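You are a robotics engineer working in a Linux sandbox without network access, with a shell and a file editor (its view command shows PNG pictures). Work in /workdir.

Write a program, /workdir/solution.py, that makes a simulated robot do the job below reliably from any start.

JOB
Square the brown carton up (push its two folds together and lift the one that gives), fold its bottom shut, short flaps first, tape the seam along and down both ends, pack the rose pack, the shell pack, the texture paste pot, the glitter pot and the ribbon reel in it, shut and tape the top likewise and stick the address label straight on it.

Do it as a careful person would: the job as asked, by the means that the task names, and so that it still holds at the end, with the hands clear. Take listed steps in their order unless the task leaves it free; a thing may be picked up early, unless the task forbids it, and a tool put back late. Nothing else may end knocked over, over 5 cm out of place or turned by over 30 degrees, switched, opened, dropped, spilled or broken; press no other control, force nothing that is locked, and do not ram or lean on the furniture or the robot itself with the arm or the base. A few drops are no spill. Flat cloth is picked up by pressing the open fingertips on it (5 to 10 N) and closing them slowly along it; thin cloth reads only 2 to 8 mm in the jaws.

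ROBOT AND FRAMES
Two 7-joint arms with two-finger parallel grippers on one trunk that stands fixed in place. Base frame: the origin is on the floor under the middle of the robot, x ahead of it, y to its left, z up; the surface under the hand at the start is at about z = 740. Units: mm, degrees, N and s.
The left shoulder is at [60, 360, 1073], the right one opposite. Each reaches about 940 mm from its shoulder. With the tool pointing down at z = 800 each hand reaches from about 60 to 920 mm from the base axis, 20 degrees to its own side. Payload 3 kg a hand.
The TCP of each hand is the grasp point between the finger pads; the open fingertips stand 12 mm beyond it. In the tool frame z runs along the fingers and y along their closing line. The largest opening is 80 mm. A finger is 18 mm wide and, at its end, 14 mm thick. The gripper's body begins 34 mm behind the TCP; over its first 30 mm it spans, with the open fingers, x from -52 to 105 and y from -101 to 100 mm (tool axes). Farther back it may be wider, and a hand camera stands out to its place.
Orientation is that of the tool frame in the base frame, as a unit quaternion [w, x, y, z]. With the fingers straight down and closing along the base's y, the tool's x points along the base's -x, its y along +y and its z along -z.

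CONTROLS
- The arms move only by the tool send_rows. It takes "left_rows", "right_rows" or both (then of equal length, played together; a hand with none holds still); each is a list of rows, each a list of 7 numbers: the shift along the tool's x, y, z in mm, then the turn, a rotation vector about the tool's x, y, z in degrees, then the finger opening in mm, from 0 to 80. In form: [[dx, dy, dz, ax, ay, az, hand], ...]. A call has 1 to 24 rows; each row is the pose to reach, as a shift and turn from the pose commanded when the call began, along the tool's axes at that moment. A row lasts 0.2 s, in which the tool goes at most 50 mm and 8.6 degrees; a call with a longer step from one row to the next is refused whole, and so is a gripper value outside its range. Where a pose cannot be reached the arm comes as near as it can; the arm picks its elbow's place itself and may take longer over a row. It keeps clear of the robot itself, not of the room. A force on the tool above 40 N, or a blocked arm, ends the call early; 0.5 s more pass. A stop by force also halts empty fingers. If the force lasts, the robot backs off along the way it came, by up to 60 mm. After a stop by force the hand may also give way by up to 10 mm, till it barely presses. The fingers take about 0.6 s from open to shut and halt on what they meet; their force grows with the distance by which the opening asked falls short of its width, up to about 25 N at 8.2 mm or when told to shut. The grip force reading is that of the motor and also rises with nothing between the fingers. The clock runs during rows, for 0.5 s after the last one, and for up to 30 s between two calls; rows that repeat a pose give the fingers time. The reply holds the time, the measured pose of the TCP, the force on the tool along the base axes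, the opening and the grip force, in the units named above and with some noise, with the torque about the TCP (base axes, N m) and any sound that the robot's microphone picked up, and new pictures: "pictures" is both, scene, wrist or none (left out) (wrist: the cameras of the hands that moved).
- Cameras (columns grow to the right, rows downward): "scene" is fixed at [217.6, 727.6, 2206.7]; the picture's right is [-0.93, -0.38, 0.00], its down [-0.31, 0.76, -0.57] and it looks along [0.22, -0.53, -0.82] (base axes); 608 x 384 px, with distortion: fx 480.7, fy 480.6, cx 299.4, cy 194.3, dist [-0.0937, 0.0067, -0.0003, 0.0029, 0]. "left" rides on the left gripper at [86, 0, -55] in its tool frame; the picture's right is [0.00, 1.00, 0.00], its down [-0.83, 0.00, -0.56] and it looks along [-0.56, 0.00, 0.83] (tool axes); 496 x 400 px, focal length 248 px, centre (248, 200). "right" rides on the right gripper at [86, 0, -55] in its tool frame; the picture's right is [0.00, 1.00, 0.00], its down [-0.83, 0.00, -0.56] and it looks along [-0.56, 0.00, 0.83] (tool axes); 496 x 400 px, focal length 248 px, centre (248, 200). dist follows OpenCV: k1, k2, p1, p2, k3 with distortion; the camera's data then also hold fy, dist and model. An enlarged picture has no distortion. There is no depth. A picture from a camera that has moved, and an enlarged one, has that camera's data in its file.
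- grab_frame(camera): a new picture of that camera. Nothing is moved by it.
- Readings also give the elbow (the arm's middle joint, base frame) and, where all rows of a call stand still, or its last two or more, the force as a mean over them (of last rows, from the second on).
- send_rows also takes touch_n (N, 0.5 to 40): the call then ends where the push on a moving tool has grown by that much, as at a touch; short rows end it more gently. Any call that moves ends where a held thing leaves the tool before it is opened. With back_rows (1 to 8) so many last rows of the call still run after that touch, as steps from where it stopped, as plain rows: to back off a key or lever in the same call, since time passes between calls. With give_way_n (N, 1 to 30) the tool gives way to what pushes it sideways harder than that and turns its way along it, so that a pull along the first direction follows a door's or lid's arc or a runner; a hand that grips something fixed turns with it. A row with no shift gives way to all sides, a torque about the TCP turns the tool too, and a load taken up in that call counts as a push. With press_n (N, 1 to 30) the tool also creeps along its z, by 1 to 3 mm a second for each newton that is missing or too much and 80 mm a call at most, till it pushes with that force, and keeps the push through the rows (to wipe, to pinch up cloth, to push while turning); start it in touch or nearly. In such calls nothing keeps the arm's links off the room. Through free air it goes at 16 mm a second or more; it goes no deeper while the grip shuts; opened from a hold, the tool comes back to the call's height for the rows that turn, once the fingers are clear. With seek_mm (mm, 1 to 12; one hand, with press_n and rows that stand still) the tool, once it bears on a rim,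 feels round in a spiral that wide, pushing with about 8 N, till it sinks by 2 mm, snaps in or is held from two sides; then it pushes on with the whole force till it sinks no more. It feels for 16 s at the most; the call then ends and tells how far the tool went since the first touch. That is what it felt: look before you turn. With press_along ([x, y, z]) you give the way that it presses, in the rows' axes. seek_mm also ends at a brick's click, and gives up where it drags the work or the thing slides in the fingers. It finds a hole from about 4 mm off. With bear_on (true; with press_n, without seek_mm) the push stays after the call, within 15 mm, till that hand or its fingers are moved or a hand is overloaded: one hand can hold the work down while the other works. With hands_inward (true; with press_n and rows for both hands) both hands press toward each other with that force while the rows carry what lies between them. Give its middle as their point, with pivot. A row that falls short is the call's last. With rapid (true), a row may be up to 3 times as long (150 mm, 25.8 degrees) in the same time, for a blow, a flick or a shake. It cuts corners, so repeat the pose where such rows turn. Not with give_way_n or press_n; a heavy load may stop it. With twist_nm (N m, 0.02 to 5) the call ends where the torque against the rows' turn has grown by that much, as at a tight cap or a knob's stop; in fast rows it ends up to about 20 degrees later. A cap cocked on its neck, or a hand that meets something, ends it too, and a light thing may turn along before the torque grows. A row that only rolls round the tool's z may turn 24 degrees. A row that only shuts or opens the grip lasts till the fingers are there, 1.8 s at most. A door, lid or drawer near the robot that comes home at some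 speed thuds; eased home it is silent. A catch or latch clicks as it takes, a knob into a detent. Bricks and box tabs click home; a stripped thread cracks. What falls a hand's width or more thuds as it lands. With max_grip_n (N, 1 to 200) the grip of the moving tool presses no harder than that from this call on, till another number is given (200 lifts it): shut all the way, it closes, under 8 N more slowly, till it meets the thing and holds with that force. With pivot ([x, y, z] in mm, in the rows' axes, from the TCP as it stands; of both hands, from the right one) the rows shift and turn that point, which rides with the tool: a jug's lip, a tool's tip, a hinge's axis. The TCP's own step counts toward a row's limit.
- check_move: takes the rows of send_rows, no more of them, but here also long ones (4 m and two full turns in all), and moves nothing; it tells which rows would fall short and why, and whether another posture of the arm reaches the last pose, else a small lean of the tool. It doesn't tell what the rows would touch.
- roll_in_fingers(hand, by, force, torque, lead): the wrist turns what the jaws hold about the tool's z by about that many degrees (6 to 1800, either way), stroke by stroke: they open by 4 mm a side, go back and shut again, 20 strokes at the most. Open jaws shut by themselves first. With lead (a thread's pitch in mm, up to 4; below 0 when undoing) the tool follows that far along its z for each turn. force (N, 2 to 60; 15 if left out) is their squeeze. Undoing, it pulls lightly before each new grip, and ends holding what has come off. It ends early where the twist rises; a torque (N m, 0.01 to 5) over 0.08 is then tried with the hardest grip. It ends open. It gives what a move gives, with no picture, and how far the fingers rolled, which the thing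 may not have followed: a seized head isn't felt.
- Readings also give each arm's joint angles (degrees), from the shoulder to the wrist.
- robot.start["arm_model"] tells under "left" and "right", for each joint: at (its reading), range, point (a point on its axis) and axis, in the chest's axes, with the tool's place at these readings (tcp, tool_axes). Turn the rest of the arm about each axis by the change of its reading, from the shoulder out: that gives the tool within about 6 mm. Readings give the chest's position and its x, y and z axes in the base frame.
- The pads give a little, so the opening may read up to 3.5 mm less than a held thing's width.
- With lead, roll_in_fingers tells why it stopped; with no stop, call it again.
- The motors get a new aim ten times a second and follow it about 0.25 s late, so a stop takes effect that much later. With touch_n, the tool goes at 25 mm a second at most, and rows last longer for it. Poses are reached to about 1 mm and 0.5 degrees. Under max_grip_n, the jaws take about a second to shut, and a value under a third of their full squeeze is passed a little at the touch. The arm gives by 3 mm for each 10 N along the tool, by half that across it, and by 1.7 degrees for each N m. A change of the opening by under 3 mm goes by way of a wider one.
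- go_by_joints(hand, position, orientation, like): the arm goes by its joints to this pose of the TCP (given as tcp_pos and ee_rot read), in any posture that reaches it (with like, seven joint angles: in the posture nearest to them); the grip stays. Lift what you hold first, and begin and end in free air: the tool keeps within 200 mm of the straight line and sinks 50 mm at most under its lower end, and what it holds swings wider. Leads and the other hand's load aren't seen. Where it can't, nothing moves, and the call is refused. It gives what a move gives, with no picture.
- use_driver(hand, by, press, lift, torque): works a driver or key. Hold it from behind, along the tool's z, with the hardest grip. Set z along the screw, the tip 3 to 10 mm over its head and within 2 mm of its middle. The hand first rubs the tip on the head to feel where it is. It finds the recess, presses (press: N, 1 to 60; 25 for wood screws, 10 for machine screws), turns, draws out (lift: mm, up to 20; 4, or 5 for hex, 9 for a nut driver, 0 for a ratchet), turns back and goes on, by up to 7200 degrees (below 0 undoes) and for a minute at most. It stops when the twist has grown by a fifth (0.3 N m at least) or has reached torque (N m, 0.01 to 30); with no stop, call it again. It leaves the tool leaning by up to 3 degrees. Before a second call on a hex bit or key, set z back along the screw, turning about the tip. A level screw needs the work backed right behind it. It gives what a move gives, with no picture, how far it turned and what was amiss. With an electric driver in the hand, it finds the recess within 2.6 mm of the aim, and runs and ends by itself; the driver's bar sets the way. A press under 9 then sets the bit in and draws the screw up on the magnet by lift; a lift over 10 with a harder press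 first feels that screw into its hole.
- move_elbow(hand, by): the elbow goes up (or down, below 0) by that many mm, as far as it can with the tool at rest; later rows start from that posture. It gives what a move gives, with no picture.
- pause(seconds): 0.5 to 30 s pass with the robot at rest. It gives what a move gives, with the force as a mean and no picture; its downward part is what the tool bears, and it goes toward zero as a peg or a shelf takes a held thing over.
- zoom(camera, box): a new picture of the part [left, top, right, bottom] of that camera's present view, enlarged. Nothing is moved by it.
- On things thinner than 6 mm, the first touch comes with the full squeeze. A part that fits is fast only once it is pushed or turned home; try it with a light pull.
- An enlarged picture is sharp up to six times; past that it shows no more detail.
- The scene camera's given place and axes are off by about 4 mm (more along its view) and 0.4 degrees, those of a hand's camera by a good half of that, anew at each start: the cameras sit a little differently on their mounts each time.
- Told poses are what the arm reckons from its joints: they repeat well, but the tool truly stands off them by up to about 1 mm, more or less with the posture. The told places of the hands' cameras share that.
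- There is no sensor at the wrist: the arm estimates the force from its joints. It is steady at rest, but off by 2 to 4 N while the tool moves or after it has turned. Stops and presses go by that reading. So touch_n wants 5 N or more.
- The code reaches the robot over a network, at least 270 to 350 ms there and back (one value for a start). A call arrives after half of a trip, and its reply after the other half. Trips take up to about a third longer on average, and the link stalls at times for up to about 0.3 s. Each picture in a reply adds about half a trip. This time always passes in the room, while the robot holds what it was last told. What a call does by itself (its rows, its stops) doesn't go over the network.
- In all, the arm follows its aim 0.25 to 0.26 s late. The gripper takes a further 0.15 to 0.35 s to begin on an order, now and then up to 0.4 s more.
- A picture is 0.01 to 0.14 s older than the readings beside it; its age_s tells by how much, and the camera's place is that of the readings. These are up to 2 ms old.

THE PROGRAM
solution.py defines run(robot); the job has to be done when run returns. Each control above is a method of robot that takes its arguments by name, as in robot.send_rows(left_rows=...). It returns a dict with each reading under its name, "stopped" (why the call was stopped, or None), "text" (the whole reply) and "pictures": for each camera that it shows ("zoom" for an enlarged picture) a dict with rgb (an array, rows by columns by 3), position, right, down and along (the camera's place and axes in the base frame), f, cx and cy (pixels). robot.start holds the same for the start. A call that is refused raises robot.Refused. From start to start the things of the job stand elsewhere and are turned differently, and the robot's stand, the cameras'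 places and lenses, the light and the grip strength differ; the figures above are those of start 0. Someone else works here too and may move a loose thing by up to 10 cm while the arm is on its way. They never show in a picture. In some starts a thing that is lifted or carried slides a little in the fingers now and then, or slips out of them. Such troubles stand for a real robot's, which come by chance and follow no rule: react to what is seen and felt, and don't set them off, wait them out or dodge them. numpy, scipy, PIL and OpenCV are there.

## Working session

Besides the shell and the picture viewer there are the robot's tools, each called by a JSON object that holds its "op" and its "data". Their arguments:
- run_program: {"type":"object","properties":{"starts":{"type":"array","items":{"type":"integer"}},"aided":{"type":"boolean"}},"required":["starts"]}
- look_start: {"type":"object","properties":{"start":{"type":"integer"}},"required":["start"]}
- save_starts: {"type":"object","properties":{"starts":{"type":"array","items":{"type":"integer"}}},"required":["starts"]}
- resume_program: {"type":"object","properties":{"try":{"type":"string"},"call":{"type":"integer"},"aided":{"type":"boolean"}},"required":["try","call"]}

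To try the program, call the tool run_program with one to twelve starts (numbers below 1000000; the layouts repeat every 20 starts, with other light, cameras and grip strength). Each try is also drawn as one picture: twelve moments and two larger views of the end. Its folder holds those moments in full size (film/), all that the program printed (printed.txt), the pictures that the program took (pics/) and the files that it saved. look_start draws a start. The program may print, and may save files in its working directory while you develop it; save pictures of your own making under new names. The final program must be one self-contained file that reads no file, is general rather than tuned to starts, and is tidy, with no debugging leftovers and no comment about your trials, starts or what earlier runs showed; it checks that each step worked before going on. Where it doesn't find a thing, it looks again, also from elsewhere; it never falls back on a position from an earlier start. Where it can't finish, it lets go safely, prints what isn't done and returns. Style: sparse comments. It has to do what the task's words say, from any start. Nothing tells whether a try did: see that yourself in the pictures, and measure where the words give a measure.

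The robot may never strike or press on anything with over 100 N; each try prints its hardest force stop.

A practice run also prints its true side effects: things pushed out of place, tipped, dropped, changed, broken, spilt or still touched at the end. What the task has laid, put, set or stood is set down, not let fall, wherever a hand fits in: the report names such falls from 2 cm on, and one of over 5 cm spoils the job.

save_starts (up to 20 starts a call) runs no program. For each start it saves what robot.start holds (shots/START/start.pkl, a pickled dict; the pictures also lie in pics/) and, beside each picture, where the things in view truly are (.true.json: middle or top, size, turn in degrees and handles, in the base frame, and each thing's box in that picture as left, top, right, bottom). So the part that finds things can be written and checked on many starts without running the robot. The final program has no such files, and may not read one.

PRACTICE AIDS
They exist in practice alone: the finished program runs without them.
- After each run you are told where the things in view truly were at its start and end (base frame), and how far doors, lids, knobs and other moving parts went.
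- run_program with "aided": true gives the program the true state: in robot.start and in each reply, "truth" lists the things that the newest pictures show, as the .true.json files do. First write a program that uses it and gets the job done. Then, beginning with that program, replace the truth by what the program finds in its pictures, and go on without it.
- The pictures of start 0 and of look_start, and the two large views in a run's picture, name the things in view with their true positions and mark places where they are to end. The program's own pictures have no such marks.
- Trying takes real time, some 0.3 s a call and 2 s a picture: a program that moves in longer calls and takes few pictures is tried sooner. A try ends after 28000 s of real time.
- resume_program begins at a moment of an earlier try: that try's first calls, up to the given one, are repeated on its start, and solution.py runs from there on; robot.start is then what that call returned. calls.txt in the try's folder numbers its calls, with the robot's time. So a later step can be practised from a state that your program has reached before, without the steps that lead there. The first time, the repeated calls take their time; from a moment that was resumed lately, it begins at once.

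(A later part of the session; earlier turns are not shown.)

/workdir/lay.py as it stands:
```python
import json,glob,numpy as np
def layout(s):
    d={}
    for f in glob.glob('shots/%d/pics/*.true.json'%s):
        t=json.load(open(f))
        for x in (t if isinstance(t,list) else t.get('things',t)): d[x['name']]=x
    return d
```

```bash
cd /workdir && cat src/job.py
```

```text
FLAP, CARD = 71.0, 3.5
HALF_LONG, HALF_WIDE = 101.75, 71.75
LONG_HINGE, SHORT_HINGE = 50.7, 46.7
ON_FLAPS, ON_BOTTOM = LONG_HINGE + FLAP, LONG_HINGE + CARD / 2
PEERING = turn(Y, 24) @ DOWN
SIDE = {'left': 1, 'right': -1}


class Stuck(Exception):
    pass


def touch(point, side, tilt, opening=0):
    """The fingertips' lowest edge at point, the camera toward side and the hand leaning that way."""
    t = np.radians(tilt)
    R = tool(-Z * np.cos(t) - side * np.sin(t), side)
    return point - R @ vec(9 * np.sign(tilt), 0, 12), R, opening


def sin(deg):
    return np.sin(np.radians(deg))


def cos(deg):
    return np.cos(np.radians(deg))


class Packer(Arms):
    def __init__(self, robot):
        super().__init__(robot)
        self.lens = {h: np.zeros(3) for h in HANDS}
        self.wood = {h: None for h in HANDS}

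    def picture(self, h):
        return self.robot.grab_frame(camera=h)['pictures'][h]

    def shot(self, h):
        return Shot(self.picture(h), self.width(h), self.lens[h], self.wood[h])

    def rise(self, h, z):
        p, R = self.pose(h)
        if p[2] < z - 5:
            self.move(h, vec(p[0], p[1], z))

    def park(self, h):
        p = vec(430, 110 if h == 'left' else -500, 1120)
        if np.linalg.norm(self.pos(h) - p) > 20:
            self.rise(h, 1060)
            self.ready(h, [(p, DOWN)])

    def peer(self, h, eye, deg=0):
        """A shot straight down from eye."""
        R = turn(Z, deg) @ PEERING
        p = eye - R @ LENS
        self.rise(h, min(p[2], 1060))
        self.grip[h] = 80
        self.ready(h, [(p, R)])
        if self.width(h) < 78:
            self.move(h, grip=80)
        return self.shot(h)

    def survey(self):
        pics = {h: [self.robot.start['pictures'][h]] for h in HANDS}
        self.path({'left': [(vec(420, 130, 1230), DOWN, 80)], 'right': [(vec(290, -330, 1230), DOWN, 80)]})
        pics['right'].append(self.picture('right'))
        self.move('right', vec(420, -400, 1230))
        shots = []
        for h in HANDS:
            pics[h].append(self.picture(h))
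            offset = lens_offset(pics[h])
            self.lens[h] = self.lens[h] if offset is None else offset
            shots.append(Shot(pics[h][-1], 80, self.lens[h]))
            self.wood[h] = shots[-1].wood
        self.box = find_flat(shots[1], vec(650, -250, 0), 300)
        self.gun = self.gun_home = find_gun(shots[1])
        self.bench = Bench(shots, find_front(Shot(pics['right'][1], 80, self.lens['right'])), self.box)
        tops = {name: find_top(shots[0], name, vec(600, 150, 0), 350) for name in TOPS}
        self.tops = {name: top[0] for name, top in tops.items() if top}
        spots = self.bench.spots(112)
        room = self.bench.clear(spots, 0, field(-105, 160, -75, 75) + field(-101, 101, -175, 175))
        mid = spots[np.argmax(np.minimum(room, 25) - 0.1 * np.linalg.norm((spots - (555, -240)) * (1.5, 1), axis=1))]
        self.station = Place(mid, np.interp(mid[0], (540, 620), (0, -8)), TABLE)

    def see_flat(self):
        self.park('left')
        for dx, height, within in ((0, 400, 130), (-80, 480, 300), (60, 480, 300)):
            flat = find_flat(self.peer('right', self.box.at(z=height) + dx * X), self.box.mid, within)
            if flat:
                self.box = flat
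                return flat
        raise Stuck('the flat carton is not to be seen')

    def see_box(self, sides, ends=None, size=(207, 147)):
        """Finds the carton from above; sides and ends are the heights of its outline."""
        for height, within in ((240, 110), (240, 110), (330, 200), (240, 110), (240, 110)):
            box = find_box(self.peer('right', self.box.at(z=sides + height)), self.box, within, size, sides, ends or sides)
            if box:
                moved, self.box = np.linalg.norm(box.mid - self.box.mid), box
                if moved < 35:
                    return box
        raise Stuck('the carton does not look as it should')

    def slide_flat(self):
        """Slides the flat carton to where both hands fit beside its folds, bottom flaps toward the robot."""
        outline = field(-172, 172, -121, 121)
        need = outline + field(-292, -172, -24, 24) + field(-250, -172, -105, 105) + field(172, 245, -20, 20)
        spots, best = self.bench.spots(82), (-np.inf,)
        for deg in range(-100, -79, 5):
            worth = (np.minimum(self.bench.clear(spots, deg, need), 28) - 0.4 * abs(deg + 90)
                     - 0.06 * np.linalg.norm(spots - (530, -290), axis=1))
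            best = max(best, (worth.max(), deg, np.argmax(worth)))
        goal = Place(spots[best[2]], best[1], TABLE)
        for _ in range(7):
            flat = self.see_flat()
            by = wrap(goal.deg - flat.deg)
            if abs(by) < 4 and np.linalg.norm(goal.mid - flat.mid) < 12:
                return
            by, parts = np.clip(by + 3 * np.sign(by), -110, 110), np.linspace(0.2, 1, 5)
            room = np.min([self.bench.clear(mids, deg, outline) for t in parts for mids, deg in (
                (flat.mid[:2] + (spots - flat.mid[:2]) * t, flat.deg + 0.1 * by * t), (spots, flat.deg + by * (0.1 + 0.8 * t)),
                (spots + (goal.mid[:2] - spots) * t, flat.deg + by * (0.9 + 0.1 * t)))], axis=0)
            via = spots[np.argmax(np.minimum(room, 25) - 0.03 * np.linalg.norm(spots - (flat.mid + goal.mid)[:2] / 2, axis=1))]

            def on(mid, part, z):
                return touch(Place(mid, flat.deg + by * part, TABLE).at(15, 0, z), heading(180 + by * (part - 0.5)), 0, 80)

            self.ready('right', [on(flat.mid, 0, 90), on(flat.mid, 0, 8), on(via, 0.5, 8), on(goal.mid, 1, 8)])
            self.move('right', *on(flat.mid, 0, 20))
            self.move('right', *on(flat.mid, 0, -2), touch_n=7)
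            z = self.pos('right')[2] - TABLE - 12 - 2
            self.path({'right': [on(flat.mid, 0, z), on(via, 0.1, z), on(via, 0.9, z), on(goal.mid, 1, z)]}, speed=80, spin=25)
            self.move('right', *on(goal.mid, 1, 60))
        raise Stuck('the flat carton does not slide into place')

    def square(self):
        flat = self.box

        def stop(tilt, z, back=0):
            return touch(flat.at(-177 - back - 18 * cos(tilt), 0, z), -flat.a, tilt)

        R = tool(-Z * cos(12) - flat.a * sin(12), -flat.b)
        outer = np.sign(R[:, 1] @ flat.a)

        def hook(tip, opening=70):
            return tip - R @ vec(0, outer * opening / 2, 12), R, opening

        def swing(deg):
            return 140 * (flat.a * cos(deg) + Z * sin(deg))

        self.ready('right', [hook(flat.at(182, 0, 110)), hook(flat.at(182, 0, 6)), hook(flat.at(-70, 0, 110))])
        self.ready('left', [stop(8, 110), stop(8, 0), stop(26, 0)])
        self.path({'left': [stop(8, 60), stop(8, 10)], 'right': [hook(flat.at(182, 0, 60)), hook(flat.at(182, 0, 7.5))]}, speed=100)
        self.move('left', *stop(8, -6), touch_n=7, speed=12)
        floor = self.pos('left')[2] - stop(8, 0)[0][2] + 0.3
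        self.move('left', *stop(8, floor))
        if not self.move('right', *hook(flat.at(145, 0, 7.5)), touch_n=7, speed=15):
            raise Stuck('the fingers missed the folds')
        crease = self.pos('right') + R @ vec(0, outer * 35, 12) - swing(0)
        self.move('right', *hook(crease + swing(0) - 16 * flat.a), speed=20, hold=2)
        crease += flat.a * (self.force('right') @ flat.a / 1.3 - 16)
        print('   floor', floor, 'fold', (crease - flat.mid) @ flat.a + 140, crease[2])
        for deg, newtons in ((0, 26), (4, 27), (12, 24), (25, 15), (45, 7), (62, 5), (77, 4)):
            self.path({'right': [hook(crease + swing(deg) - newtons / 1.3 * flat.a, np.interp(deg, (12, 62), (70, 40)))],
                       'left': [stop(np.interp(deg, (12, 70), (8, 26)), floor)]}, speed=30, hold=1)
            show(self, str(deg), ['right']); peek(self)
        self.move('right', self.aim['right'][0] - swing(77) / 7, touch_n=12, speed=12)
        hub = self.pos('right') - swing(77)
        self.move('right', hub + swing(78) * 0.96, hold=1)
        self.move('left', *stop(26, 130, 110), speed=120)
        for deg in (86, 95, 104, 113, 122, 129, 134):
            self.move('right', hub + swing(deg) * np.interp(deg, (100, 134), (0.96, 0.975)), speed=40)
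        show(self, str(deg), ['right']); peek(self)
        self.path({'right': [(hub + swing(deg) + Z * 2,) for deg in (125, 115, 105, 95, 85)] + [(hub + swing(80) + Z * 60,)]}, speed=60)
        self.park('left')
        self.box = Place(flat.at(-72), flat.deg, TABLE)
        self.see_box(147, size=(206, 243))

    def tip_over(self, start, end, across, half, first, lift):
        """Clamps the carton between both hands at start and sets it down at end, a quarter turn away from the robot."""
        def clamp(h, point, deg, gap):
            inward = -SIDE[h] * across
            R = turn(across, deg) @ tool(inward * cos(27) - Z * sin(27), Z)
            return point - inward * (half + gap) - R @ vec(9, 0, 12), R, 50

        def both(*ways, **opts):
            return self.path({h: [clamp(h, *w) for w in ways] for h in HANDS}, **opts)

        last = first + 90
        for h in HANDS[::-1]:
            self.ready(h, [clamp(h, *w) for w in ((vec(*start[:2], 1070), 0, 70), (start, first, 20), (end, last, 0))])
        both((start + 50 * Z, first, 35), (start, first, 15), speed=150)
        both((start, first, -3.5), speed=25, hold=2)
        show(self, 'clamp')
        both(*[(vec(*(start + (end - start) * t)[:2], TABLE + lift), first + 90 * t, -3.5) for t in np.linspace(0, 1, 7)],
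             (end + 10 * Z, last, -3.5), speed=100, spin=25)
        show(self, 'turned')
        both((end, last, -3.5), speed=25, hold=1)
        both((end, last, 15), (end + 60 * Z, last / 2, 45), (vec(*end[:2], 1060), 0, 70), speed=150)
        self.park('left')

    def stand_up(self):
        box = self.box
        end = Place((max(box.mid[0], self.bench.front + 95), box.mid[1]), box.deg, TABLE)
        self.tip_over(box.at(-4, -20, 98.5), end.at(0, 25, ON_FLAPS + 20), -box.a, 103.5, -30, 190)
        self.box = end
        self.carry(2 * ON_FLAPS)

    def carry(self, height):
        """Takes the open carton to the station by a long flap."""
        goal = self.station
        for _ in range(4):
            box = self.see_box(height, height - 4)
            by = wrap(goal.deg - box.deg - 25, 180) + 25
            if abs(by) < 5 and np.linalg.norm(box.mid - goal.mid) < 14:
                self.box = Place(box.mid, goal.deg - by, TABLE, box.skew)
                return

            def pinch(t, z, opening=None):
                now = Place(box.mid + (goal.mid - box.mid) * t, goal.deg - by * (1 - t), TABLE)
                return now.at(0, -HALF_WIDE, height - 15 + z), tool(-Z, -now.a), opening

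            self.ready('right', [pinch(0, 70), pinch(0, 0), pinch(0.5, 0), pinch(1, 0)])
            self.move('right', *pinch(0, 0, 60), speed=100)
            self.move('right', grip=0, hold=2)
            self.path({'right': [pinch(t, 30) for t in np.linspace(0, 1, 5)] + [pinch(1, 0)]}, speed=100)
            self.move('right', grip=40, hold=2)
            self.box = goal
        raise Stuck('the carton does not stay in its place')

    def fold(self, level):
        """Folds the upper flaps of the carton, whose middle is at level, and leaves the left hand pressing them shut."""
        rim = level + ON_FLAPS
        for end in (1, -1):
            box = self.box
            hinge = heading(box.deg + 90 + box.skew)
            inward = -end * np.cross(hinge, Z)

            def edge(deg, z):
                return touch(box.at(end * HALF_LONG, 0, level + SHORT_HINGE + FLAP * cos(deg) + 1.75 * sin(deg) + z)
                             - 35 * hinge + inward * (FLAP * sin(deg) - 5), -hinge, 0)

            self.grip['right'] = 0
            self.ready('right', [edge(0, 45), edge(90, 0)])
            self.move('right', *edge(0, 8), hold=2)
            self.move('right', *edge(0, -3.5), speed=25, hold=1)
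            ft(self, 'right', 'edge')
            self.path({'right': [edge(deg, z) for deg, z in ((8, -3.5), (16, -3.5), (30, -2), (45, -1.5), (60, -1), (75, -1), (90, -1), (100, -1))]}, speed=50, hold=1)
            self.path({'right': [edge(80, 3), edge(60, 3), edge(45, 3), edge(45, 70)]}, speed=150)
            self.see_box(rim, level + SHORT_HINGE) if end < 0 else None
        box = self.box

        def pin(z):
            return touch(box.at(0, 36, level + SHORT_HINGE + 1.75 + z), box.b, 0, 80)

        def push(h, deg, gap=0):
            side = SIDE[h] * box.b
            up, out = Z * cos(deg) - side * sin(deg), Z * sin(deg) + side * cos(deg)
            R = tool(-Z - side, side)
            point = box.at(z=level + LONG_HINGE) + side * HALF_WIDE + up * (55 - deg / 9)
            return point + out * (1.75 + gap + 9 * abs(R[:, 0] @ out)) - 12 * R[:, 2], R, 0

        self.ready('right', [(push('right', 0, 60)[0] + 130 * Z, push('right', 0)[1]), push('right', 0), push('right', 90)])
        self.move('right', *push('right', 0, 50))
        self.ready('left', [pin(130), pin(0), push('left', 0, 30), push('left', 85), self.press(level, -72, 0, 0, 40)])
        self.move('left', *pin(50))
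        self.move('left', *pin(-10), speed=60, hold=1)
        ft(self, 'left', 'pin'); peek(self)
        self.path({'right': [push('right', 0, 8)] + [push('right', deg) for deg in range(0, 90, 12)]}, speed=50, hold=1)
        ft(self, 'right', 'push'); peek(self)
        self.path({'left': [pin(90), (pin(90)[0] + 110 * box.b, push('left', 0)[1], 0), push('left', 0, 40), push('left', 0, 8)]})
        self.path({'left': [push('left', deg) for deg in range(0, 90, 11)]}, speed=50, hold=1)
        self.path({'left': [push('left', 60, 3), push('left', 40, 5), self.press(level, -30, 40, 75, 70, 80), self.press(level, -72, 12, 65, 40, 80)]}, speed=120)
        self.path({'left': [self.press(level, -72, 6, 30, 40, 80), self.press(level, -72, 0, -7, 40)]}, speed=50, hold=1)
        ft(self, 'left', 'held')
        self.move('right', *push('right', 80, 120))
        self.see_box(level + ON_BOTTOM)

    def press(self, level, a, b, z, bearing, opening=60):
        """The left hand on the shut flaps, leaning toward the robot (bearing 0) or the left (90)."""
        return touch(self.box.at(a, b, level + ON_BOTTOM + z), heading(self.box.deg + 180 - bearing), 40, opening)

    def take_gun(self):
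        for _ in range(6):
            gun = self.gun
            self.rise('right', 1060)
            self.grip['right'] = 80
            self.ready('right', [self.handle(gun, 270), self.handle(gun, 0)])
            self.move('right', *self.handle(gun, 150))
            self.gun = find_gun(self.shot('right'))
            if np.linalg.norm(self.gun.mid - gun.mid) > 15:
                continue
            self.move('right', *self.handle(self.gun, 55), 60)
            self.move('right', *self.handle(self.gun, 0), touch_n=12)
            self.move('right', grip=0, hold=2)
            self.move('right', *self.handle(self.gun, 300), speed=120)
            if self.width('right') > 18:
                return
        raise Stuck('the tape gun could not be taken up')

    @staticmethod
    def handle(gun, z):
        return gun.at(-75, -27, 29 + z), tool(-Z, -gun.a)

    def put_gun(self):
        self.ready('right', [self.handle(self.gun, 300), self.handle(self.gun, 0)])
        self.move('right', *self.handle(self.gun, 25), speed=150)
        self.move('right', *self.handle(self.gun, -5), touch_n=7)
        self.move('right', grip=60, hold=2)
        self.move('right', *self.handle(self.gun, 250))

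    def tape(self, level):
        """Rolls the tape up the far end, along the seam and down the near end, and cuts it."""
        self.take_gun()
        box = self.box

        def roller(a, z, lean, b=0):
            head, back = box.a * sin(lean) - Z * cos(lean), box.a * cos(lean) + Z * sin(lean)
            return box.at(a, b, level + z) - 179.5 * head + 32.5 * back, tool(box.b, -head), 0

        def roll(*ways, speed=50, **opts):
            self.path({'right': [roller(*w) for w in ways]}, speed=speed, spin=20, hold=2, **opts)
            print('    roll', np.array(ways[-1]), self.force('right'), self.last['text'].count('rip,') + self.last['text'].count(' rip\n'))
            return self.force('right')

        self.ready('right', [roller(135, 110, 0, -220), roller(135, 0, 0), roller(0, 62, 35), roller(-115, -10, 58)])
        roll((135, 110, 0), (130, 0, 0), speed=120)
        idle = roll((123, 0, 0))
        wall = 111.0
        for _ in range(4):
            lack = 5 - (roll((wall, 0, 0)) - idle) @ box.a
            if abs(lack) < 1.5:
                break
            wall -= np.clip(lack, -4, 4)
        roll((wall, 48, 0))
        idle = roll((wall + 7, 58, 8), (110, 78, 22), (96, 78, 30))
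        self.move('right', *roller(96, 50, 30), touch_n=7, speed=15)
        top = self.pos('right')[2] - roller(96, 0, 30)[0][2] - 2.5
        for a, lean in ((96, 30), (55, 30), (5, 35), (-45, 40), (-98, 45)):
            top += np.clip(0.3 * ((roll((a, top, lean)) - idle)[2] - 8), -2.5, 6)
            if a == 55:
                self.path({'left': [self.press(level, *w) for w in ((-72, 0, 20, 40), (-50, 55, 20, 65), (0, 58, 20, 90))]}, speed=100)
                self.move('left', *self.press(level, 0, 58, -10, 90), speed=40, hold=1)
        roll((-105, top + 4, 48), (-113, top, 55), (-108.5, top - 4.5, 55))
        idle = roll((-113, top, 55), (-119, top - 5, 58), (-121, top - 18, 58))
        wall = -111.0
        for z in top - np.arange(18, 70, 10):
            wall += np.clip(0.6 * (6 + (roll((wall - 7, z + 5, 58), (wall - 7, z, 58), (wall, z, 58)) - idle) @ box.a), -3, 3)
        for lean in (48, 43, 39, 35):
            roll((wall - 2, z, lean))
            if 'snap' in self.last['text']:
                break
        roll((-145, z + 5, 42), (-145, 130, 30), speed=100)
        self.move('left', *self.press(level, 0, 100, 130, 90))
        self.park('left')
        roll((0, 140, 20, -200), speed=200)
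        self.put_gun()

    def turn_over(self):
        box, goal = self.see_box(ON_FLAPS + ON_BOTTOM), self.station
        goal = Place(goal.mid, box.deg, TABLE)
        self.tip_over(box.at(-15, 0, ON_FLAPS), goal.at(0, 0, 118.5), box.b, 73.5, -45, 185)
        self.box = Place(goal.at(-33), box.deg, TABLE)
        box = self.see_box(207, size=(170, 147))
        self.tip_over(box.at(9, 0, 103.5), goal.at(0, 0, ON_BOTTOM + 24), box.b, 73.5, -60, 145)
        self.box = goal
        self.see_box(ON_BOTTOM + ON_FLAPS, ON_BOTTOM + ON_FLAPS - 4)
```

```bash
cd /workdir && cat src/see.py; cat src/dbg.py src/spy.py
```

```text
TABLE = 740.0
LENS = vec(86, 0, -55)
PAD = vec(45, 38.6, 94.3)

# Colours as (red - green, blue - green) in log units, relative to the table's wood.
WHITE, PINK, BLUE, PURPLE = vec(-.20, .28), vec(0, .24), vec(-.51, .45), vec(-.16, .56)
MINT, YELLOW, SLATE = vec(-.65, .17), vec(-.05, -.31), vec(-.25, .33)

# Telling colour, sides of the plain part of the top, and its height over the table.
TOPS = {'rose pack': (PINK, 80, 37, 36), 'shell pack': (BLUE, 70, 33, 32), 'texture paste pot': (MINT, 52, 52, 46),
        'glitter pot': (YELLOW, 38, 38, 44), 'ribbon reel': (PURPLE, 52, 52, 32), 'address label': (SLATE, 90, 60, 75)}


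def heading(deg):
    return turn(Z, deg) @ X


def azimuth(v):
    return float(np.degrees(np.arctan2(v[1], v[0])))


def wrap(deg, period=360):
    return (deg + period / 2) % period - period / 2


def disc(r):
    return cv2.getStructuringElement(cv2.MORPH_ELLIPSE, (2 * int(r) + 1,) * 2)


class Place:
    """A level frame: a lies along its heading and b to the left of that."""

    def __init__(self, mid, deg, z, skew=0.0):
        self.mid, self.deg, self.skew = vec(mid[0], mid[1], z), deg, skew
        self.a, self.b = heading(deg), heading(deg + 90)

    def at(self, a=0.0, b=0.0, z=0.0):
        return self.mid + a * self.a + b * self.b + z * Z


def lens_offset(pics):
    """How far a hand camera sits off its told place, in its own axes, from where it sees the open finger pads."""
    grey = np.max([np.asarray(p['rgb'], np.float32).max(axis=2) for p in pics], axis=0)
    f, cx, cy = (pics[0][k] for k in ('f', 'cx', 'cy'))
    rays = []
    for s in (-1, 1):
        u, v = int(cx + s * f * PAD[0] / PAD[2]) - 45, int(cy + f * PAD[1] / PAD[2]) - 55
        part = cv2.GaussianBlur(grey[v:v + 110, u:u + 90], (0, 0), 0.8)
        dark = np.median(part[45:65, 37:53])
        mask = cv2.morphologyEx(np.uint8(part < dark + 0.45 * (np.median(part) - dark)), cv2.MORPH_OPEN, disc(2))
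        rims = cv2.findContours(mask, cv2.RETR_EXTERNAL, cv2.CHAIN_APPROX_NONE)[0]
        m = cv2.moments(max(rims, key=cv2.contourArea)) if rims else {'m00': 0}
        if not 1500 < m['m00'] * (248 / f) ** 2 < 2900:
            return None
        rays.append(vec((u + 0.5 + m['m10'] / m['m00'] - cx) / f, (v + 0.5 + m['m01'] / m['m00'] - cy) / f, 1))
    if abs(rays[0][1] - rays[1][1]) > 0.015:
        return None
    return PAD * vec(0, 1, 1) - (rays[0] + rays[1]) * PAD[0] / (rays[1][0] - rays[0][0])


class Shot:
    """A hand camera's picture as brightness and two colour differences, all relative to the wood."""

    def __init__(self, pic, opening, offset, wood=None):
        self.axes = np.array([pic['right'], pic['down'], pic['along']], float)
        self.eye = np.array(pic['position'], float) + offset @ self.axes
        self.f, self.centre = pic['f'], vec(pic['cx'], pic['cy']) - 0.5
        r, g, b = np.log(np.asarray(pic['rgb'], np.float32) + 8).transpose(2, 0, 1)
        tone = np.dstack([g, r - g, b - g])
        hidden = np.zeros(g.shape, np.uint8)
        for s in (-1, 1):
            u = 1.08 * opening - 3
            finger = [(u, 272), (1.2 * u + 52, 272), (1.5 * u + 125, 345), (1.8 * u + 150, 400), (u + 20, 400), (u, 350)]
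            cv2.fillPoly(hidden, [np.int32([(self.centre[0] + s * x, y) for x, y in finger])], 1)
        soft = cv2.blur(tone, (5, 5))[hidden == 0]
        brown = soft[(soft[:, 1] - soft[:, 2] > 0.3) & (np.abs(soft[:, 1] + soft[:, 2] + 0.1) < 0.2)]
        base = np.median(brown if len(brown) > 500 else soft, axis=0)
        self.wood = base[1:] if wood is None else wood
        self.tone = tone - np.float32([base[0], *self.wood])
        self.tone[hidden > 0] = np.nan

    def at(self, points):
        """The tones seen at these points (rows x columns x 3); nan where they are out of sight."""
        d = (points - self.eye) @ self.axes.T
        uv = np.float32(self.centre + self.f * d[..., :2] / np.maximum(d[..., 2:], 1))
        return cv2.remap(self.tone, uv[..., 0], uv[..., 1], cv2.INTER_LINEAR, borderValue=(np.nan,) * 3)


class Plan:
    """A shot laid out on the level plane at height z."""

    def __init__(self, shot, z, low=(200, -950), high=(1100, 600), step=2.0):
        self.low, self.step, self.z = np.array(low[:2], float), step, z
        x, y = np.meshgrid(np.arange(low[0], high[0], step), np.arange(low[1], high[1], step))
        self.points = np.dstack([x, y, np.full_like(x, z)])
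        tone = shot.at(self.points)
        self.seen = np.isfinite(tone[..., 0])
        self.tone = np.nan_to_num(tone)
        self.light, self.red, self.blue = self.tone.transpose(2, 0, 1)

    def like(self, colour, within):
        return np.hypot(self.red - colour[0], self.blue - colour[1]) < within

    def patches(self, mask, close=0, clean=0, least=100):
        """(middle, long side, short side, heading of the long side, mask) of each patch."""
        mask = cv2.morphologyEx(np.uint8(mask), cv2.MORPH_CLOSE, disc(close / self.step))
        cv2.drawContours(mask, cv2.findContours(mask, cv2.RETR_EXTERNAL, cv2.CHAIN_APPROX_SIMPLE)[0], -1, 1, -1)
        mask = cv2.morphologyEx(mask, cv2.MORPH_OPEN, disc(clean / self.step))
        for rim in cv2.findContours(mask, cv2.RETR_EXTERNAL, cv2.CHAIN_APPROX_SIMPLE)[0]:
            if cv2.contourArea(rim) * self.step ** 2 >= least:
                mid, (w, h), deg = cv2.minAreaRect(rim)
                yield (vec(*(self.low + self.step * np.array(mid)), self.z), self.step * max(w, h), self.step * min(w, h),
                       deg + 90 * (h > w), cv2.drawContours(np.zeros_like(mask), [rim], 0, 1, -1))


def cardness(tone):
    """About 1 on brown card, which is a shade greener than the wood, and about 0 on all else."""
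    green, warm = -tone[..., 1] - tone[..., 2], tone[..., 1] - tone[..., 2]
    return np.clip(green / 0.05, -0.4, 1.6) * np.clip((warm + 0.2) / 0.1, 0, 1)


def spot_card(shot, z, size, near, within):
    """The rough middle and heading of a level rectangle of card, and how well it stands out."""
    step = 4.0
    r = int(np.hypot(*size) / 2 / step) + 6
    plan = Plan(shot, z, near - within - r * step, near + within + r * step, step / 2)
    card = cv2.resize(cardness(cv2.blur(plan.tone, (3, 3))), None, fx=0.5, fy=0.5, interpolation=cv2.INTER_AREA)
    x, y = np.meshgrid(*[np.arange(-r, r + 1) * step] * 2)
    best = (-1,)
    for deg in range(0, 180, 3):
        c, s, _ = heading(deg)
        out = np.maximum(np.abs(x * c + y * s) - size[0] / 2, np.abs(y * c - x * s) - size[1] / 2)
        inner, outer = (out < 0) & (out > -18), (out > 0) & (out < 18)
        fit = cv2.matchTemplate(card, np.float32(inner / inner.sum() - outer / outer.sum()), cv2.TM_CCORR)
        _, score, _, at = cv2.minMaxLoc(fit)
        if score > best[0]:
            best = score, vec(*(plan.low + step * (np.array(at) + r + 0.25)), z), deg
    return best


def edge_pair(shot, mid, deg, length, gap, reach=10.0, slack=3.0, swing=5.0):
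    """Two parallel card edges, gap apart and about deg in heading: their sideways shift, heading, gap and strength."""
    along, across = heading(deg), heading(deg + 90)
    pixel = np.linalg.norm(shot.eye - mid) / shot.f
    s = np.linspace(-length / 2, length / 2, 60)
    pad = int(2 * (slack + 8 * pixel))
    t = np.arange(-int(2 * reach) - pad, int(2 * reach) + pad + 1) / 2
    best = (-np.inf,)
    for lean in np.arange(-swing, swing + 0.1, 0.5):
        sides = []
        for side in (-1, 1):
            offset = side * gap / 2 / np.cos(np.radians(lean)) + t + s[:, None] * np.tan(np.radians(lean))
            tone = shot.at(mid + s[:, None, None] * along + offset[..., None] * across)
            hue = -side * gaussian_filter1d(cardness(tone), 4 * pixel, order=1) * 10 * pixel
            light = gaussian_filter1d(tone[..., 0], 1.4 * pixel, order=1) * 3.5 * pixel
            light = np.abs(np.nan_to_num(light).reshape(5, 12, -1).mean(axis=1))
            sides.append(np.nan_to_num(hue).mean(axis=0) + 0.6 * (light / (light + 0.08)).mean(axis=0))
        for d in range(-int(2 * slack), int(2 * slack) + 1):
            one, other = np.roll(sides[0], d)[pad:-pad], np.roll(sides[1], -d)[pad:-pad]
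            both = one + other - 0.15 * (d / 2 / slack) ** 2
            k = np.argmax(both)
            if both[k] > best[0]:
                best = both[k], t[pad + k], deg + lean, gap + d, min(one[k], other[k])
    return best[1:]


def find_flat(shot, near, within):
    """The flat carton's middle and its heading from the left fold to the right one."""
    score, mid, deg = spot_card(shot, TABLE + 8, (343, 241), near, within)
    if score < 0.35:
        return None
    shift, lean, _, _ = edge_pair(shot, mid, deg, 320, 241)
    mid = mid + shift * heading(deg + 90)
    shift, deg, _, _ = edge_pair(shot, mid, lean - 90, 220, 340.5, slack=1.5, swing=2)
    mid, deg = mid + shift * heading(lean), deg + 90
    s, t = np.meshgrid(np.arange(18, 44), np.r_[-112:-58:2, 58:112:2])
    slots = [np.nan_to_num(shot.at(mid - s[..., None] * heading(d) + t[..., None] * heading(d + 90))[..., 0])
             for d in (deg, deg + 180)]
    depth = [np.mean(np.median(v, axis=1) - v.min(axis=1)) for v in slots]
    return Place(mid, wrap(deg + 180 * np.argmax(depth)), TABLE) if abs(depth[0] - depth[1]) > 0.08 else None


def find_box(shot, near, within, size, sides, ends):
    """The carton seen from above, where its outline lies at these heights along the sides and at the ends."""
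    score, mid, deg = spot_card(shot, TABLE + sides, (size[0] * (shot.eye[2] - TABLE - sides) / (shot.eye[2] - TABLE - ends), size[1]), near.mid, within)
    deg = near.deg + wrap(deg - near.deg, 180)
    shift, lean, width, one = edge_pair(shot, mid, deg, size[0] - 24, size[1], slack=5)
    mid = vec(*(mid + shift * heading(deg + 90))[:2], TABLE + ends)
    shift, deg, length, other = edge_pair(shot, mid, lean - 90, size[1] - 24, size[0], reach=14, swing=9)
    print('     box score %.2f edges %.2f %.2f size %.0f %.0f' % (score, one, other, length, width))
    return Place(mid + shift * heading(lean), lean, TABLE, deg + 90 - lean) if score > 0.3 else None


def find_gun(shot):
    """The middle of the tape roll and the heading from the handle to the head."""
    def teal(z):
        plan = Plan(shot, z, step=1.5)
        return list(plan.patches((plan.red < -0.6) & (plan.blue > 0.05), close=3, clean=4, least=1200))

    for hub, long, short, *_ in teal(TABLE + 55):
        if 62 < short and long < 84:
            for mid, long, short, deg, _ in teal(TABLE + 38):
                deg += 180 * ((hub - mid) @ heading(deg) < 0)
                if long > 85 and short < 50 and np.linalg.norm((hub - 122 * heading(deg) - 27 * heading(deg + 90) - mid)[:2]) < 30:
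                    return Place(hub, wrap(deg), TABLE)
    return None


def find_front(shot):
    """The x of the table's front edge."""
    plan = Plan(shot, TABLE, (220, -700), (640, 100))
    rise = np.abs(plan.light[:, 3:] - plan.light[:, :-3]) * (plan.seen[:, 3:] & plan.seen[:, :-3])
    return 223.0 + 2 * np.argmax(np.median(rise, axis=0))


def find_top(shot, name, near, within):
    """The middle of a thing's top face and the heading of its long side."""
    colour, length, width, height = TOPS[name]
    plan = Plan(shot, TABLE + height, near - within, near + within, 1.0 if within > 200 else 0.5)
    tinted = plan.like(colour, 0.15) & ((plan.light < -0.1) == (name == 'address label'))
    lid = name.endswith('pot')
    face = tinted if lid else plan.like(WHITE, 0.11)
    found = []
    for mid, long, short, deg, mask in plan.patches(face & (plan.light > 0.05), close=3, clean=7, least=500):
        ring = cv2.dilate(mask, disc(6 / plan.step)) > cv2.erode(mask, disc(8 / plan.step))
        misfit = abs(long - length) + abs(short - width)
        if misfit < 22 and tinted[ring].mean() > 0.06:
            found.append((misfit, mid, deg, long, short))
    return min(found, key=lambda f: f[0])[1:] if found else None


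class Bench:
    """How much room the table leaves between the things on it."""

    def __init__(self, shots, front, flat):
        self.front = front
        plans = [Plan(shot, TABLE, step=4.0) for shot in shots]
        self.low, points = plans[0].low, plans[0].points
        free = (np.abs((points - flat.mid) @ flat.a) < 180) & (np.abs((points - flat.mid) @ flat.b) < 130)
        free |= points[..., 0] < front + 8
        board = False
        for plan in plans:
            light, red, blue = cv2.blur(plan.tone, (3, 3)).transpose(2, 0, 1)
            board |= (red + blue < -0.02) & (red - blue < -0.05) & (np.hypot(red, blue) < 0.2)
            free |= plan.seen & (np.hypot(red, blue) < 0.14) & (light > -0.8)
        taken = cv2.morphologyEx(np.uint8(~free), cv2.MORPH_OPEN, disc(2))
        taken |= cv2.morphologyEx(np.uint8(~free | board), cv2.MORPH_OPEN, disc(2)) & cv2.dilate(taken, disc(6))
        self.room = 4 * cv2.distanceTransform(1 - taken, cv2.DIST_L2, 5)

    def spots(self, margin):
        return np.array([(x, y) for x in np.arange(max(self.front + margin, 450), 700, 10) for y in range(-440, -120, 8)])

    def clear(self, mids, deg, points):
        """For each middle, the least distance to a thing from these points about it."""
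        at = np.reshape(mids, (-1, 1, 2)) + np.array(points) @ turn(Z, deg)[:2, :2].T
        i, j = np.clip(np.int32((at - self.low) / 4 + 0.5), 0, np.array(self.room.shape[::-1]) - 1).transpose(2, 0, 1)
        return self.room[j, i].min(axis=1)


def field(a0, a1, b0, b1):
    return [(a, b) for a in np.linspace(a0, a1, int((a1 - a0) / 25) + 2) for b in np.linspace(b0, b1, int((b1 - b0) / 25) + 2)]

from PIL import Image
import pickle
np.set_printoptions(precision=1, suppress=True, linewidth=200)
def show(A, tag='', hands=HANDS, q=False):
    s = tag + ' t=%.0f' % A.last['time']
    for h in hands:
        s += ' | %s p%s F%s w%.1f' % (h[0], A.pos(h), A.force(h), A.width(h))
        if q: s += ' q%s' % A.joints(h).round().astype(int)
    print(s)
def truth(rep, pat=''):
    t = rep.get('truth')
    if isinstance(t, dict): t = t.get('things', t)
    for x in (t or []):
        if isinstance(x, dict) and pat in x['name']:
            print('   ', {k: v for k, v in x.items() if k not in ('box', 'moves', 'shut_open')})
import sys
_log = open('log.txt', 'w')
def print(*a):
    import re; _log.write(re.sub(r'(?<=\S)  +',' ',' '.join(str(x) for x in a)).replace('[ ','[') + '\n'); _log.flush()
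def campose(eye, target, up):
    along=unit(target-eye); right=unit(np.cross(along,up)); down=np.cross(along,right)
    C=np.column_stack([right,down,along]); Ct=np.column_stack([[0,1,0],[-0.827,0,-0.562],[-0.562,0,0.827]])
    R=Rot.from_matrix(C@Ct.T).as_matrix()
    return eye-R@vec(86,0,-55),R
def dproj(pic,P):
    d=np.asarray(P,float)-np.array(pic['position'])
    z=d@np.array(pic['along'])
    return np.array([pic['cx']+pic['f']*(d@np.array(pic['right']))/z, pic['cy']+pic['f']*(d@np.array(pic['down']))/z]),z
def keep(pic,name):
    Image.fromarray(np.asarray(pic['rgb'])).save(name+'.png'); pickle.dump(pic,open(name+'.pkl','wb'))
def zoomat(A,cam,P,size,name):
    if cam=='scene': pic=A.scene0; W,H=608,384
    else:
        p,R=A.pose(cam); W,H=496,400
        pic=dict(position=p+R@vec(86,0,-55),right=R@Y,down=R@vec(-0.827,0,-0.562),along=R@vec(-0.562,0,0.827),f=248,cx=248,cy=200)
    (u,v),z=dproj(pic,P); hh=min(size/2*pic['f']/z,H/2); hw=hh*W/H
    u=np.clip(u,hw,W-hw); v=np.clip(v,hh,H-hh)
    r=A.robot.zoom(camera=cam,box=[int(u-hw),int(v-hh),int(u+hw),int(v+hh)])
    keep(r['pictures']['zoom'],name); return r
def snap(A,cam,name):
    r=A.robot.grab_frame(camera=cam); keep(r['pictures'][cam],name)
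    if cam=='scene': A.scene0=r['pictures'][cam]
    return r
_std=('time','stops so far','left_tcp','left_ee','left_force','left_mean','left_wrist','left_grip','left_joint','left_elbow','right_tcp','right_ee','right_force','right_mean','right_wrist','right_grip','right_joint','right_elbow','chest','left joints allow','right joints allow')
def note(rep):
    for l in rep['text'].split('\n'):
        if l and not l.startswith(_std) and 'by as much as was asked' not in l and l.replace(', rip','')!='heard: rip': print('   note:',l.replace('the force on the tool changed by as much as was asked','touch').replace("; the commanded pose now lies on the row's line, as far along as the tool got",'')[:300])
def angles(rep):
    t=rep.get('truth') or []
    s=' '.join('%s=%.0f'%(''.join(w[0] if w!='back' else 'k' for w in x['name'].split()[2:]),x['now']) for x in sorted(t,key=lambda x:x['name'][::-1]) if 'now' in x)
    for x in t:
        if x['name'] in('brown carton','brown carton inside'): s+=' | %s %s y%s t%s'%(x['name'][6:],x.get('centre',x.get('top')),x['yaw'],x.get('tilt'))
    print('   ',s)
def T(rep,name):
    for x in rep.get('truth') or []:
        if x['name']==name or x['name']=='brown carton '+name: return x
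def wall(rep):
    for n in ('left wall','right wall'):
        if T(rep,n): return T(rep,n)['now']
    if T(rep,'back wall'): return 180-T(rep,'back wall')['now']
def ft(A,h,tag=''):
    print(tag,'p',A.pos(h),'F',A.last.get(h+'_mean force',A.last[h+'_force']),'M',A.last[h+'_wrist_torque'],'w',A.width(h),A.last[h+'_grip_force'])
def gun(rep):
    g=T(rep,'teal tape gun')
    if g: print('    gun',g['centre'],g['handles'],g['yaw'],g['tilt'])
def first_reply(robot):
    return robot.start if 'arm_model' in robot.start else ARM0
def carton_truth(rep):
    """centre, axes (a: left->right, b: front->back, c: to bottom), theta"""
    th=np.radians(wall(rep)); d=vec(np.cos(th),np.sin(th),0); n=vec(np.sin(th),-np.cos(th),0)
    FL,FR=vec(-100,0,0)-70*d,vec(100,0,0)-70*d; RB,BL=FR+140*d,FL+140*d
    mid={'front':(FL+FR)/2-Y*1.75,'back':(RB+BL)/2+Y*1.75,'right':(FR+RB)/2+n*1.75,'left':(FL+BL)/2-n*1.75}
    piv={'right':FR,'back':RB,'left':BL}; M=[];W=[]
    for k in mid:
        x=T(rep,k+' wall' if k!='front' else 'brown carton')
        if x:
            M.append(mid[k]);W.append(x['centre'])
            if k in piv: M.append(piv[k]);W.append(x['pivot'])
        for e,s in (('bottom',1),('top',-1)):
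            x=T(rep,'%s %s flap'%(k,e))
            if x: M.append(mid[k]+Z*s*(50.7 if k in('front','back') else 46.7));W.append(x['pivot'])
    M=np.array(M);W=np.array(W,float)
    R=Rot.align_vectors(W-W.mean(0),M-M.mean(0))[0].as_matrix()
    return W.mean(0)-R@M.mean(0),R,np.degrees(th)
def state(A,name=None,size=350,cams=()):
    r=zoomat(A,'scene',A.focus,size,name) if name else A.robot.grab_frame(camera='scene')
    r=dict(r); r['truth']=list(r['truth'])
    for cam in cams:
        have={x['name'] for x in r['truth']}
        r['truth']+=[x for x in A.robot.grab_frame(camera=cam)['truth'] if x['name'] not in have]
    s=' '.join('%s=%.0f'%(''.join(w[0] if w!='back' else 'k' for w in x['name'].split()[2:-1]),x['now']) for x in sorted(r['truth'],key=lambda x:x['name'][::-1]) if 'flap' in x['name'] and abs(x['now'])>1.5)
    if wall(r) is None: print('    unseen',s); return None
    c,R,th=carton_truth(r)
    print('    carton',c,'az %.1f'%np.degrees(np.arctan2(R[1,0],R[0,0])),'bottom dir',(R[:,2]*100).round(),'th %.0f'%th,s)
    A.focus=c; A.rep=r
    return c,R,th
def begin(robot,focus,grip=None):
    A=Arms(robot); A.focus=vec(*focus)
    if 'scene' in robot.start.get('pictures',{}): A.scene0=robot.start['pictures']['scene']
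    else: A.scene0=robot.grab_frame(camera='scene')['pictures']['scene']
    if grip: A.grip.update(grip)
    return A
ARM0={'arm_model': {'left': {'at': [15.12, -3.96, 6.65, 133.88, 0.49, 50.02, 21.48], 'range': [[-164.0, 164.0], [-99.0, 99.0], [-164.0, 164.0], [6.0, 174.0], [-164.0, 164.0], [-33.0, 179.0], [-209.0, 119.0]], 'point': [[60.0, 360.0, 0.0], [60.0, 360.0, 0.0], [38.9, 365.7, 315.2], [115.4, 335.1, 320.9], [438.5, 207.8, 137.6], [438.5, 207.8, 137.6], [520.6, 175.7, 30.7]], 'axis': [[0.0, 0.0, -1.0], [0.2609, 0.9654, 0.0], [0.0666, -0.018, -0.9976], [0.3706, 0.9287, 0.008], [-0.7139, 0.2794, 0.642], [0.3655, 0.9308, 0.0014], [-0.0012, -0.0011, 1.0]], 'slides': [False, False, False, False, False, False, False], 'tcp': [520.7, 175.8, -69.3], 'tool_axes': [[-1.0, -0.0007, -0.0012], [-0.0007, 1.0, 0.0011], [0.0012, 0.0011, -1.0]]}, 'right': {'at': [-0.96, -22.02, 0.01, 143.01, 0.01, 59.07, -0.92], 'range': [[-164.0, 164.0], [-99.0, 99.0], [-164.0, 164.0], [6.0, 174.0], [-164.0, 164.0], [-33.0, 179.0], [-209.0, 119.0]], 'point': [[60.0, -360.0, 0.0], [60.0, -360.0, 0.0], [-58.5, -358.0, 292.9], [18.0, -359.3, 323.9], [389.6, -365.5, 196.9], [389.6, -365.5, 196.9], [477.5, -366.9, 89.8]], 'axis': [[0.0, 0.0, 1.0], [0.0167, 0.9999, 0.0], [-0.3749, 0.0063, 0.927], [0.0166, 0.9999, 0.0], [0.8572, -0.0143, -0.5148], [0.0167, 0.9999, 0.0001], [-0.0009, 0.0002, -1.0]], 'slides': [False, False, False, False, False, False, False], 'tcp': [477.4, -366.9, -10.2], 'tool_axes': [[-1.0, 0.0007, 0.0009], [0.0007, 1.0, 0.0002], [-0.0009, 0.0002, -1.0]]}}, 'chest axes': [[1.0, 0.0, 0.0], [0.0, 1.0, 0.0], [0.0, 0.0, 1.0]], 'chest position': [0.0, -0.1, 1073.0]}
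def frame(A,**k):
    c,R,th=state(A,**k)
    a=unit(R[:,0]*vec(1,1,0)); return c,a,np.cross(Z,a)
def gunpose(c,a,s,z,g,side=0):
    b=np.cross(Z,a); g=np.radians(g)
    u=-Z*np.cos(g)-a*np.sin(g); v=a*np.cos(g)-Z*np.sin(g)
    return c+a*s+Z*z+b*side-179.5*u+32.5*v,tool(b,-u),0
def peek(A,tag=''):
    r=A.robot.grab_frame(camera='scene')
    if not r.get('truth'): return
    r=dict(r); r['truth']=list(r['truth'])
    if wall(r) is None: r=A.robot.grab_frame(camera='right')
    tell(r,tag)
def tell(r,tag='',box=None):
    if not r.get('truth') or wall(r) is None: return
    s=' '.join('%s=%.0f'%(''.join(w[0] if w!='back' else 'k' for w in x['name'].split()[2:-1]),x['now']) for x in sorted(r['truth'],key=lambda x:x['name'][::-1]) if 'flap' in x['name'] and abs(x['now'])>1.5)
    c,R,th=carton_truth(r); az=np.degrees(np.arctan2(R[1,0],R[0,0]))
    print('    ',tag,'true',c.round(),'az %.0f'%az,'up %.2f'%R[2,2],'th %.0f'%th,s.replace('kb=90 lb=90 rb=90 fb=90','B'),'' if box is None else 'ERR %s %.1f skew %.1f'%((box.mid-c)[:2],wrap(box.deg-az,180),box.skew))

class Spy(Packer):
    count=0
    def picture(self,h):
        self.rep=self.robot.grab_frame(camera=h); p=self.rep['pictures'][h]; self.count+=1
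        pickle.dump(dict(p,truth=self.rep.get('truth'),lens=self.lens[h],wood=self.wood[h],opening=self.width(h),near=getattr(self,'box',None) and self.box.__dict__),open('p%02d.pkl'%self.count,'wb'))
        return p
    def see_flat(self):
        r=super().see_flat(); tell(self.rep,'p%d flat'%self.count,r); return r
    def see_box(self,*a,**k):
        r=super().see_box(*a,**k); tell(self.rep,'p%d'%self.count,r); return r
    def mark(self,name):
        print('==',name,'t=%.1f'%self.last['time'])
        d={k:(('P',v.mid.tolist(),float(v.deg),float(v.skew)) if isinstance(v,Place) else v) for k,v in self.__dict__.items() if k in ('lens','wood','box','gun','gun_home','tops','station','grip')}
        d['front']=self.bench.front
        pickle.dump(d,open('st_%s.pkl'%name,'wb'))
    def restore(self,b):
        d=pickle.loads(b); self.bench=Bench.__new__(Bench); self.bench.front=d.pop('front')
        for k,v in d.items(): setattr(self,k,Place(v[1],v[2],v[1][2],v[3]) if isinstance(v,tuple) else v)
STEPS=[('slide','slide_flat'),('square','square'),('stand','stand_up'),('fold1','fold',ON_FLAPS),('tape1','tape',ON_FLAPS),('flip','turn_over')]
def steps(A,a,b):
    n=[s[0] for s in STEPS]
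    for name,f,*k in STEPS[n.index(a):n.index(b)+1]: getattr(A,f)(*k); A.mark(name)
```

```bash
cd /workdir && ls runs | tail -8 && ls runs/035_start0 | head -60 && cat runs/035_start0/log.txt && cat off.py offv.py tools.py && ls w
```

```text
028_start5
029_start5
030_start5
031_start5
032_start5
033_start14
034_start14
035_start0
calls.txt
film
film.png
log.txt
p01.pkl
p02.pkl
p03.pkl
p04.pkl
p05.pkl
p06.pkl
p07.pkl
p08.pkl
p09.pkl
p10.pkl
p11.pkl
p12.pkl
pics
printed.txt
solution.py
st_fold1.pkl
st_slide.pkl
st_square.pkl
st_stand.pkl
{'left': array([-1. , -3.2, 0.8]), 'right': array([1.8, -0.6, -0.2])} 445.0 [557. -264. 740.]
     p4 flat true [600. -347. 746.] az -112 up 0.00 th 2 ERR [-2.1 -4.3] -0.1 skew 0.0
     p5 flat true [533. -363. 746.] az -97 up 0.00 th 2 ERR [-1.7 -4.7] -0.6 skew 0.0
     p6 flat true [527. -363. 746.] az -88 up -0.00 th 2 ERR [0. -4.] -0.6 skew 0.0
== slide t=36.4
   floor 0.36422526646065306 fold 156.6940756664099 747.8853196125727
0 t=55 | r p[529.3 -483.2 769.5] F[0.4 -25.5 1.3] w75.1
      true [528. -349. 747.] az -89 up 0.00 th 3 
4 t=56 | r p[529.2 -482.4 779. ] F[-0.6 -24.2 2.9] w75.1
      true [528. -348. 752.] az -89 up 0.00 th 7 
12 t=59 | r p[529.3 -479.5 798.5] F[0.3 -19.9 3.3] w74.0
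      true [528. -346. 762.] az -89 up 0.00 th 15 
25 t=61 | r p[528.7 -475.8 827.9] F[0. -10.2 4.7] w63.8
      true [528. -344. 778.] az -90 up 0.00 th 29 
45 t=64 | r p[528.2 -457. 864.8] F[1.3 -4.1 2.6] w50.5
      true [527. -333. 798.] az -89 up -0.00 th 49 
62 t=67 | r p[527.5 -428.9 887.4] F[0.9 -1.9 1.3] w40.0
      true [526. -317. 811.] az -89 up -0.00 th 67 
77 t=70 | r p[527. -396.2 900.2] F[0.7 -5. 0.9] w40.5
      true [526. -303. 814.] az -89 up 0.00 th 80 
134 t=86 | r p[524.5 -268. 861.5] F[0.5 1.7 3.8] w39.4
      true [525. -234. 793.] az -89 up 0.00 th 135 
     box score 1.07 edges 1.01 1.46 size 201 243
     p7 true [525. -282. 813.] az -89 up -0.00 th 83 ERR [-0.3 -8.7] -0.3 skew 0.5
== square t=98.9
clamp t=112 | l p[505.8 -166.1 835.9] F[3. 11.6 3.4] w49.9 | r p[507.6 -403.9 836.6] F[4.4 -5.5 2.7] w50.1
turned t=118 | l p[564.1 -170. 889.5] F[5.4 9.1 0.2] w49.9 | r p[564.2 -407.5 890.6] F[0.1 -9.5 4.1] w49.6
     box score 1.37 edges 1.69 1.35 size 206 146
     p8 true [540. -289. 861.] az -89 up 1.00 th 89 ERR [-0.5 -1.9] 0.3 skew -1.0
     box score 1.08 edges 1.46 1.59 size 204 145
     p9 true [567. -264. 861.] az -2 up 1.00 th 81 ERR [-1.1 -1.6] -0.1 skew -9.0
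== stand t=146.9
edge p [666.4 -304.9 990.9] F [-3.5, -0.8, 5.5] M [0.32, -0.53, 0.12] w 0.0 19.6
edge p [452.5 -295.8 991. ] F [-4.4, -1.4, 3.3] M [0.55, -0.58, 0.05] w 0.0 19.2
   note: stopped in row 13 (right hand): the force on the tool passed its limit at 40 N (the readings are from after the stop); the commanded pose is now the measured one
     box score 1.08 edges 1.50 1.22 size 205 150
     p10 true [567. -263. 861.] az -11 up 1.00 th 88 lb=42 rb=52 ERR [-0.8 -1.5] 0.4 skew -3.0
   TIGHT left 3 [573. -229.6 1052.2]
pin p [573.9 -229.5 915. ] F [1.5, 0.2, 7.4] M [-0.21, -0.14, 0.15] w 79.5 0.1
      true [546. -257. 861.] az -11 up 1.00 th 87 lb=96 rb=101 
push p [560.2 -297. 936.8] F [0.0, 2.6, 6.6] M [0.36, -0.37, -0.1] w 0.0 17.5
      true [546. -258. 861.] az -11 up 1.00 th 87 lb=96 rb=102 fb=78 ft=2 
held p [496.9 -249.9 927.8] F [3.6, 0.7, 11.2] M [-0.3, -0.13, -0.08] w 59.5 0.1
     box score 0.74 edges 0.95 0.09 size 209 145
     p11 true [543. -260. 861.] az -9 up 1.00 th 88 B ERR [-4.3 -0.7] 0.4 skew -2.5
== fold1 t=214.9
   TIGHT right -17 [670.2 -504.6 1151.2]
import pickle,time
exec(open('src/core.py').read()); exec(open('src/kin.py').read())
np.set_printoptions(precision=0,suppress=True,linewidth=200)
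S=pickle.load(open('shots/5/start.pkl','rb'))
K={h:Chain(S,h) for h in HANDS}
from tools import *
from lay import layout
import time
for f in ('core','kin','see'): exec(open('src/%s.py'%f).read())
np.set_printoptions(precision=1,suppress=True,linewidth=200)
def offs(s):
    st=pickle.load(open('shots/%d/start.pkl'%s,'rb'))
    return [lens_offset([st['pictures'][h],load('sv/%s_%d.pkl'%(k,s))]) for h,k in zip(HANDS,('a0','a1'))]
def shots(s,w=1):
    o=offs(s); return [Shot(load('sv/%s_%d.pkl'%(k,s)),80,w*(o[i] if o[i] is not None else 0*X)) for k,i in (('a0',0),('a1',1),('b0',0))]
def u8(a,lo,hi): return np.uint8(np.clip((np.nan_to_num(a)-lo)/(hi-lo),0,1)*255)
def sheet(ims,c,name='w/a.png'):
    ims=list(ims); ims+=[ims[0]*0]*(-len(ims)%c)
    Image.fromarray(np.vstack([np.hstack(ims[i:i+c]) for i in range(0,len(ims),c)])).save(name)
import pickle,numpy as np,cv2,json
from PIL import Image
np.set_printoptions(precision=1,suppress=True,linewidth=200)
def load(f):
    if f.endswith('.png'):
        p=json.load(open(f[:-4]+'.json')); p['rgb']=np.array(Image.open(f).convert('RGB'))
    else: p=pickle.load(open(f,'rb'))
    return p
def ray(pic,u,v):
    return np.array(pic['along'])+np.array(pic['right'])*(u-pic['cx'])/pic['f']+np.array(pic['down'])*(v-pic['cy'])/pic['f']
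def atz(pic,u,v,z):
    d=ray(pic,u,v); o=np.array(pic['position']); return o+d*(z-o[2])/d[2]
def ortho(pic,o,a,b,ra,rb,s):
    A,B=np.meshgrid(np.arange(*ra,1/s),np.arange(*rb,1/s))
    P=np.array(o)+A[...,None]*np.array(a)+B[...,None]*np.array(b)-np.array(pic['position'])
    z=P@np.array(pic['along'])
    u=pic['cx']+pic['f']*(P@np.array(pic['right']))/z; v=pic['cy']+pic['f']*(P@np.array(pic['down']))/z
    return cv2.remap(np.asarray(pic['rgb']),(u-.5).astype('f'),(v-.5).astype('f'),cv2.INTER_CUBIC)
def grid(im,ra,rb,s,step=10):
    im=im.copy()
    for a in range(int(np.ceil(ra[0]/step))*step,int(ra[1]),step):
        for b in range(int(np.ceil(rb[0]/step))*step,int(rb[1]),step):
            cv2.circle(im,(int((a-ra[0])*s),int((b-rb[0])*s)),1,(255,0,255),-1)
        cv2.putText(im,str(a),(int((a-ra[0])*s)-8,10),0,0.33,(0,0,255))
    for b in range(int(np.ceil(rb[0]/step))*step,int(rb[1]),step): cv2.putText(im,str(b),(0,int((b-rb[0])*s)+3),0,0.33,(0,0,255))
    return im
a.png
b.png
benches.pkl
m_left0.png
m_left1.png
m_right0.png
m_right1.png
m_scene0.png
m_scene1.png
t.py
t020.py
t029.py
tail.py
tv.py
```

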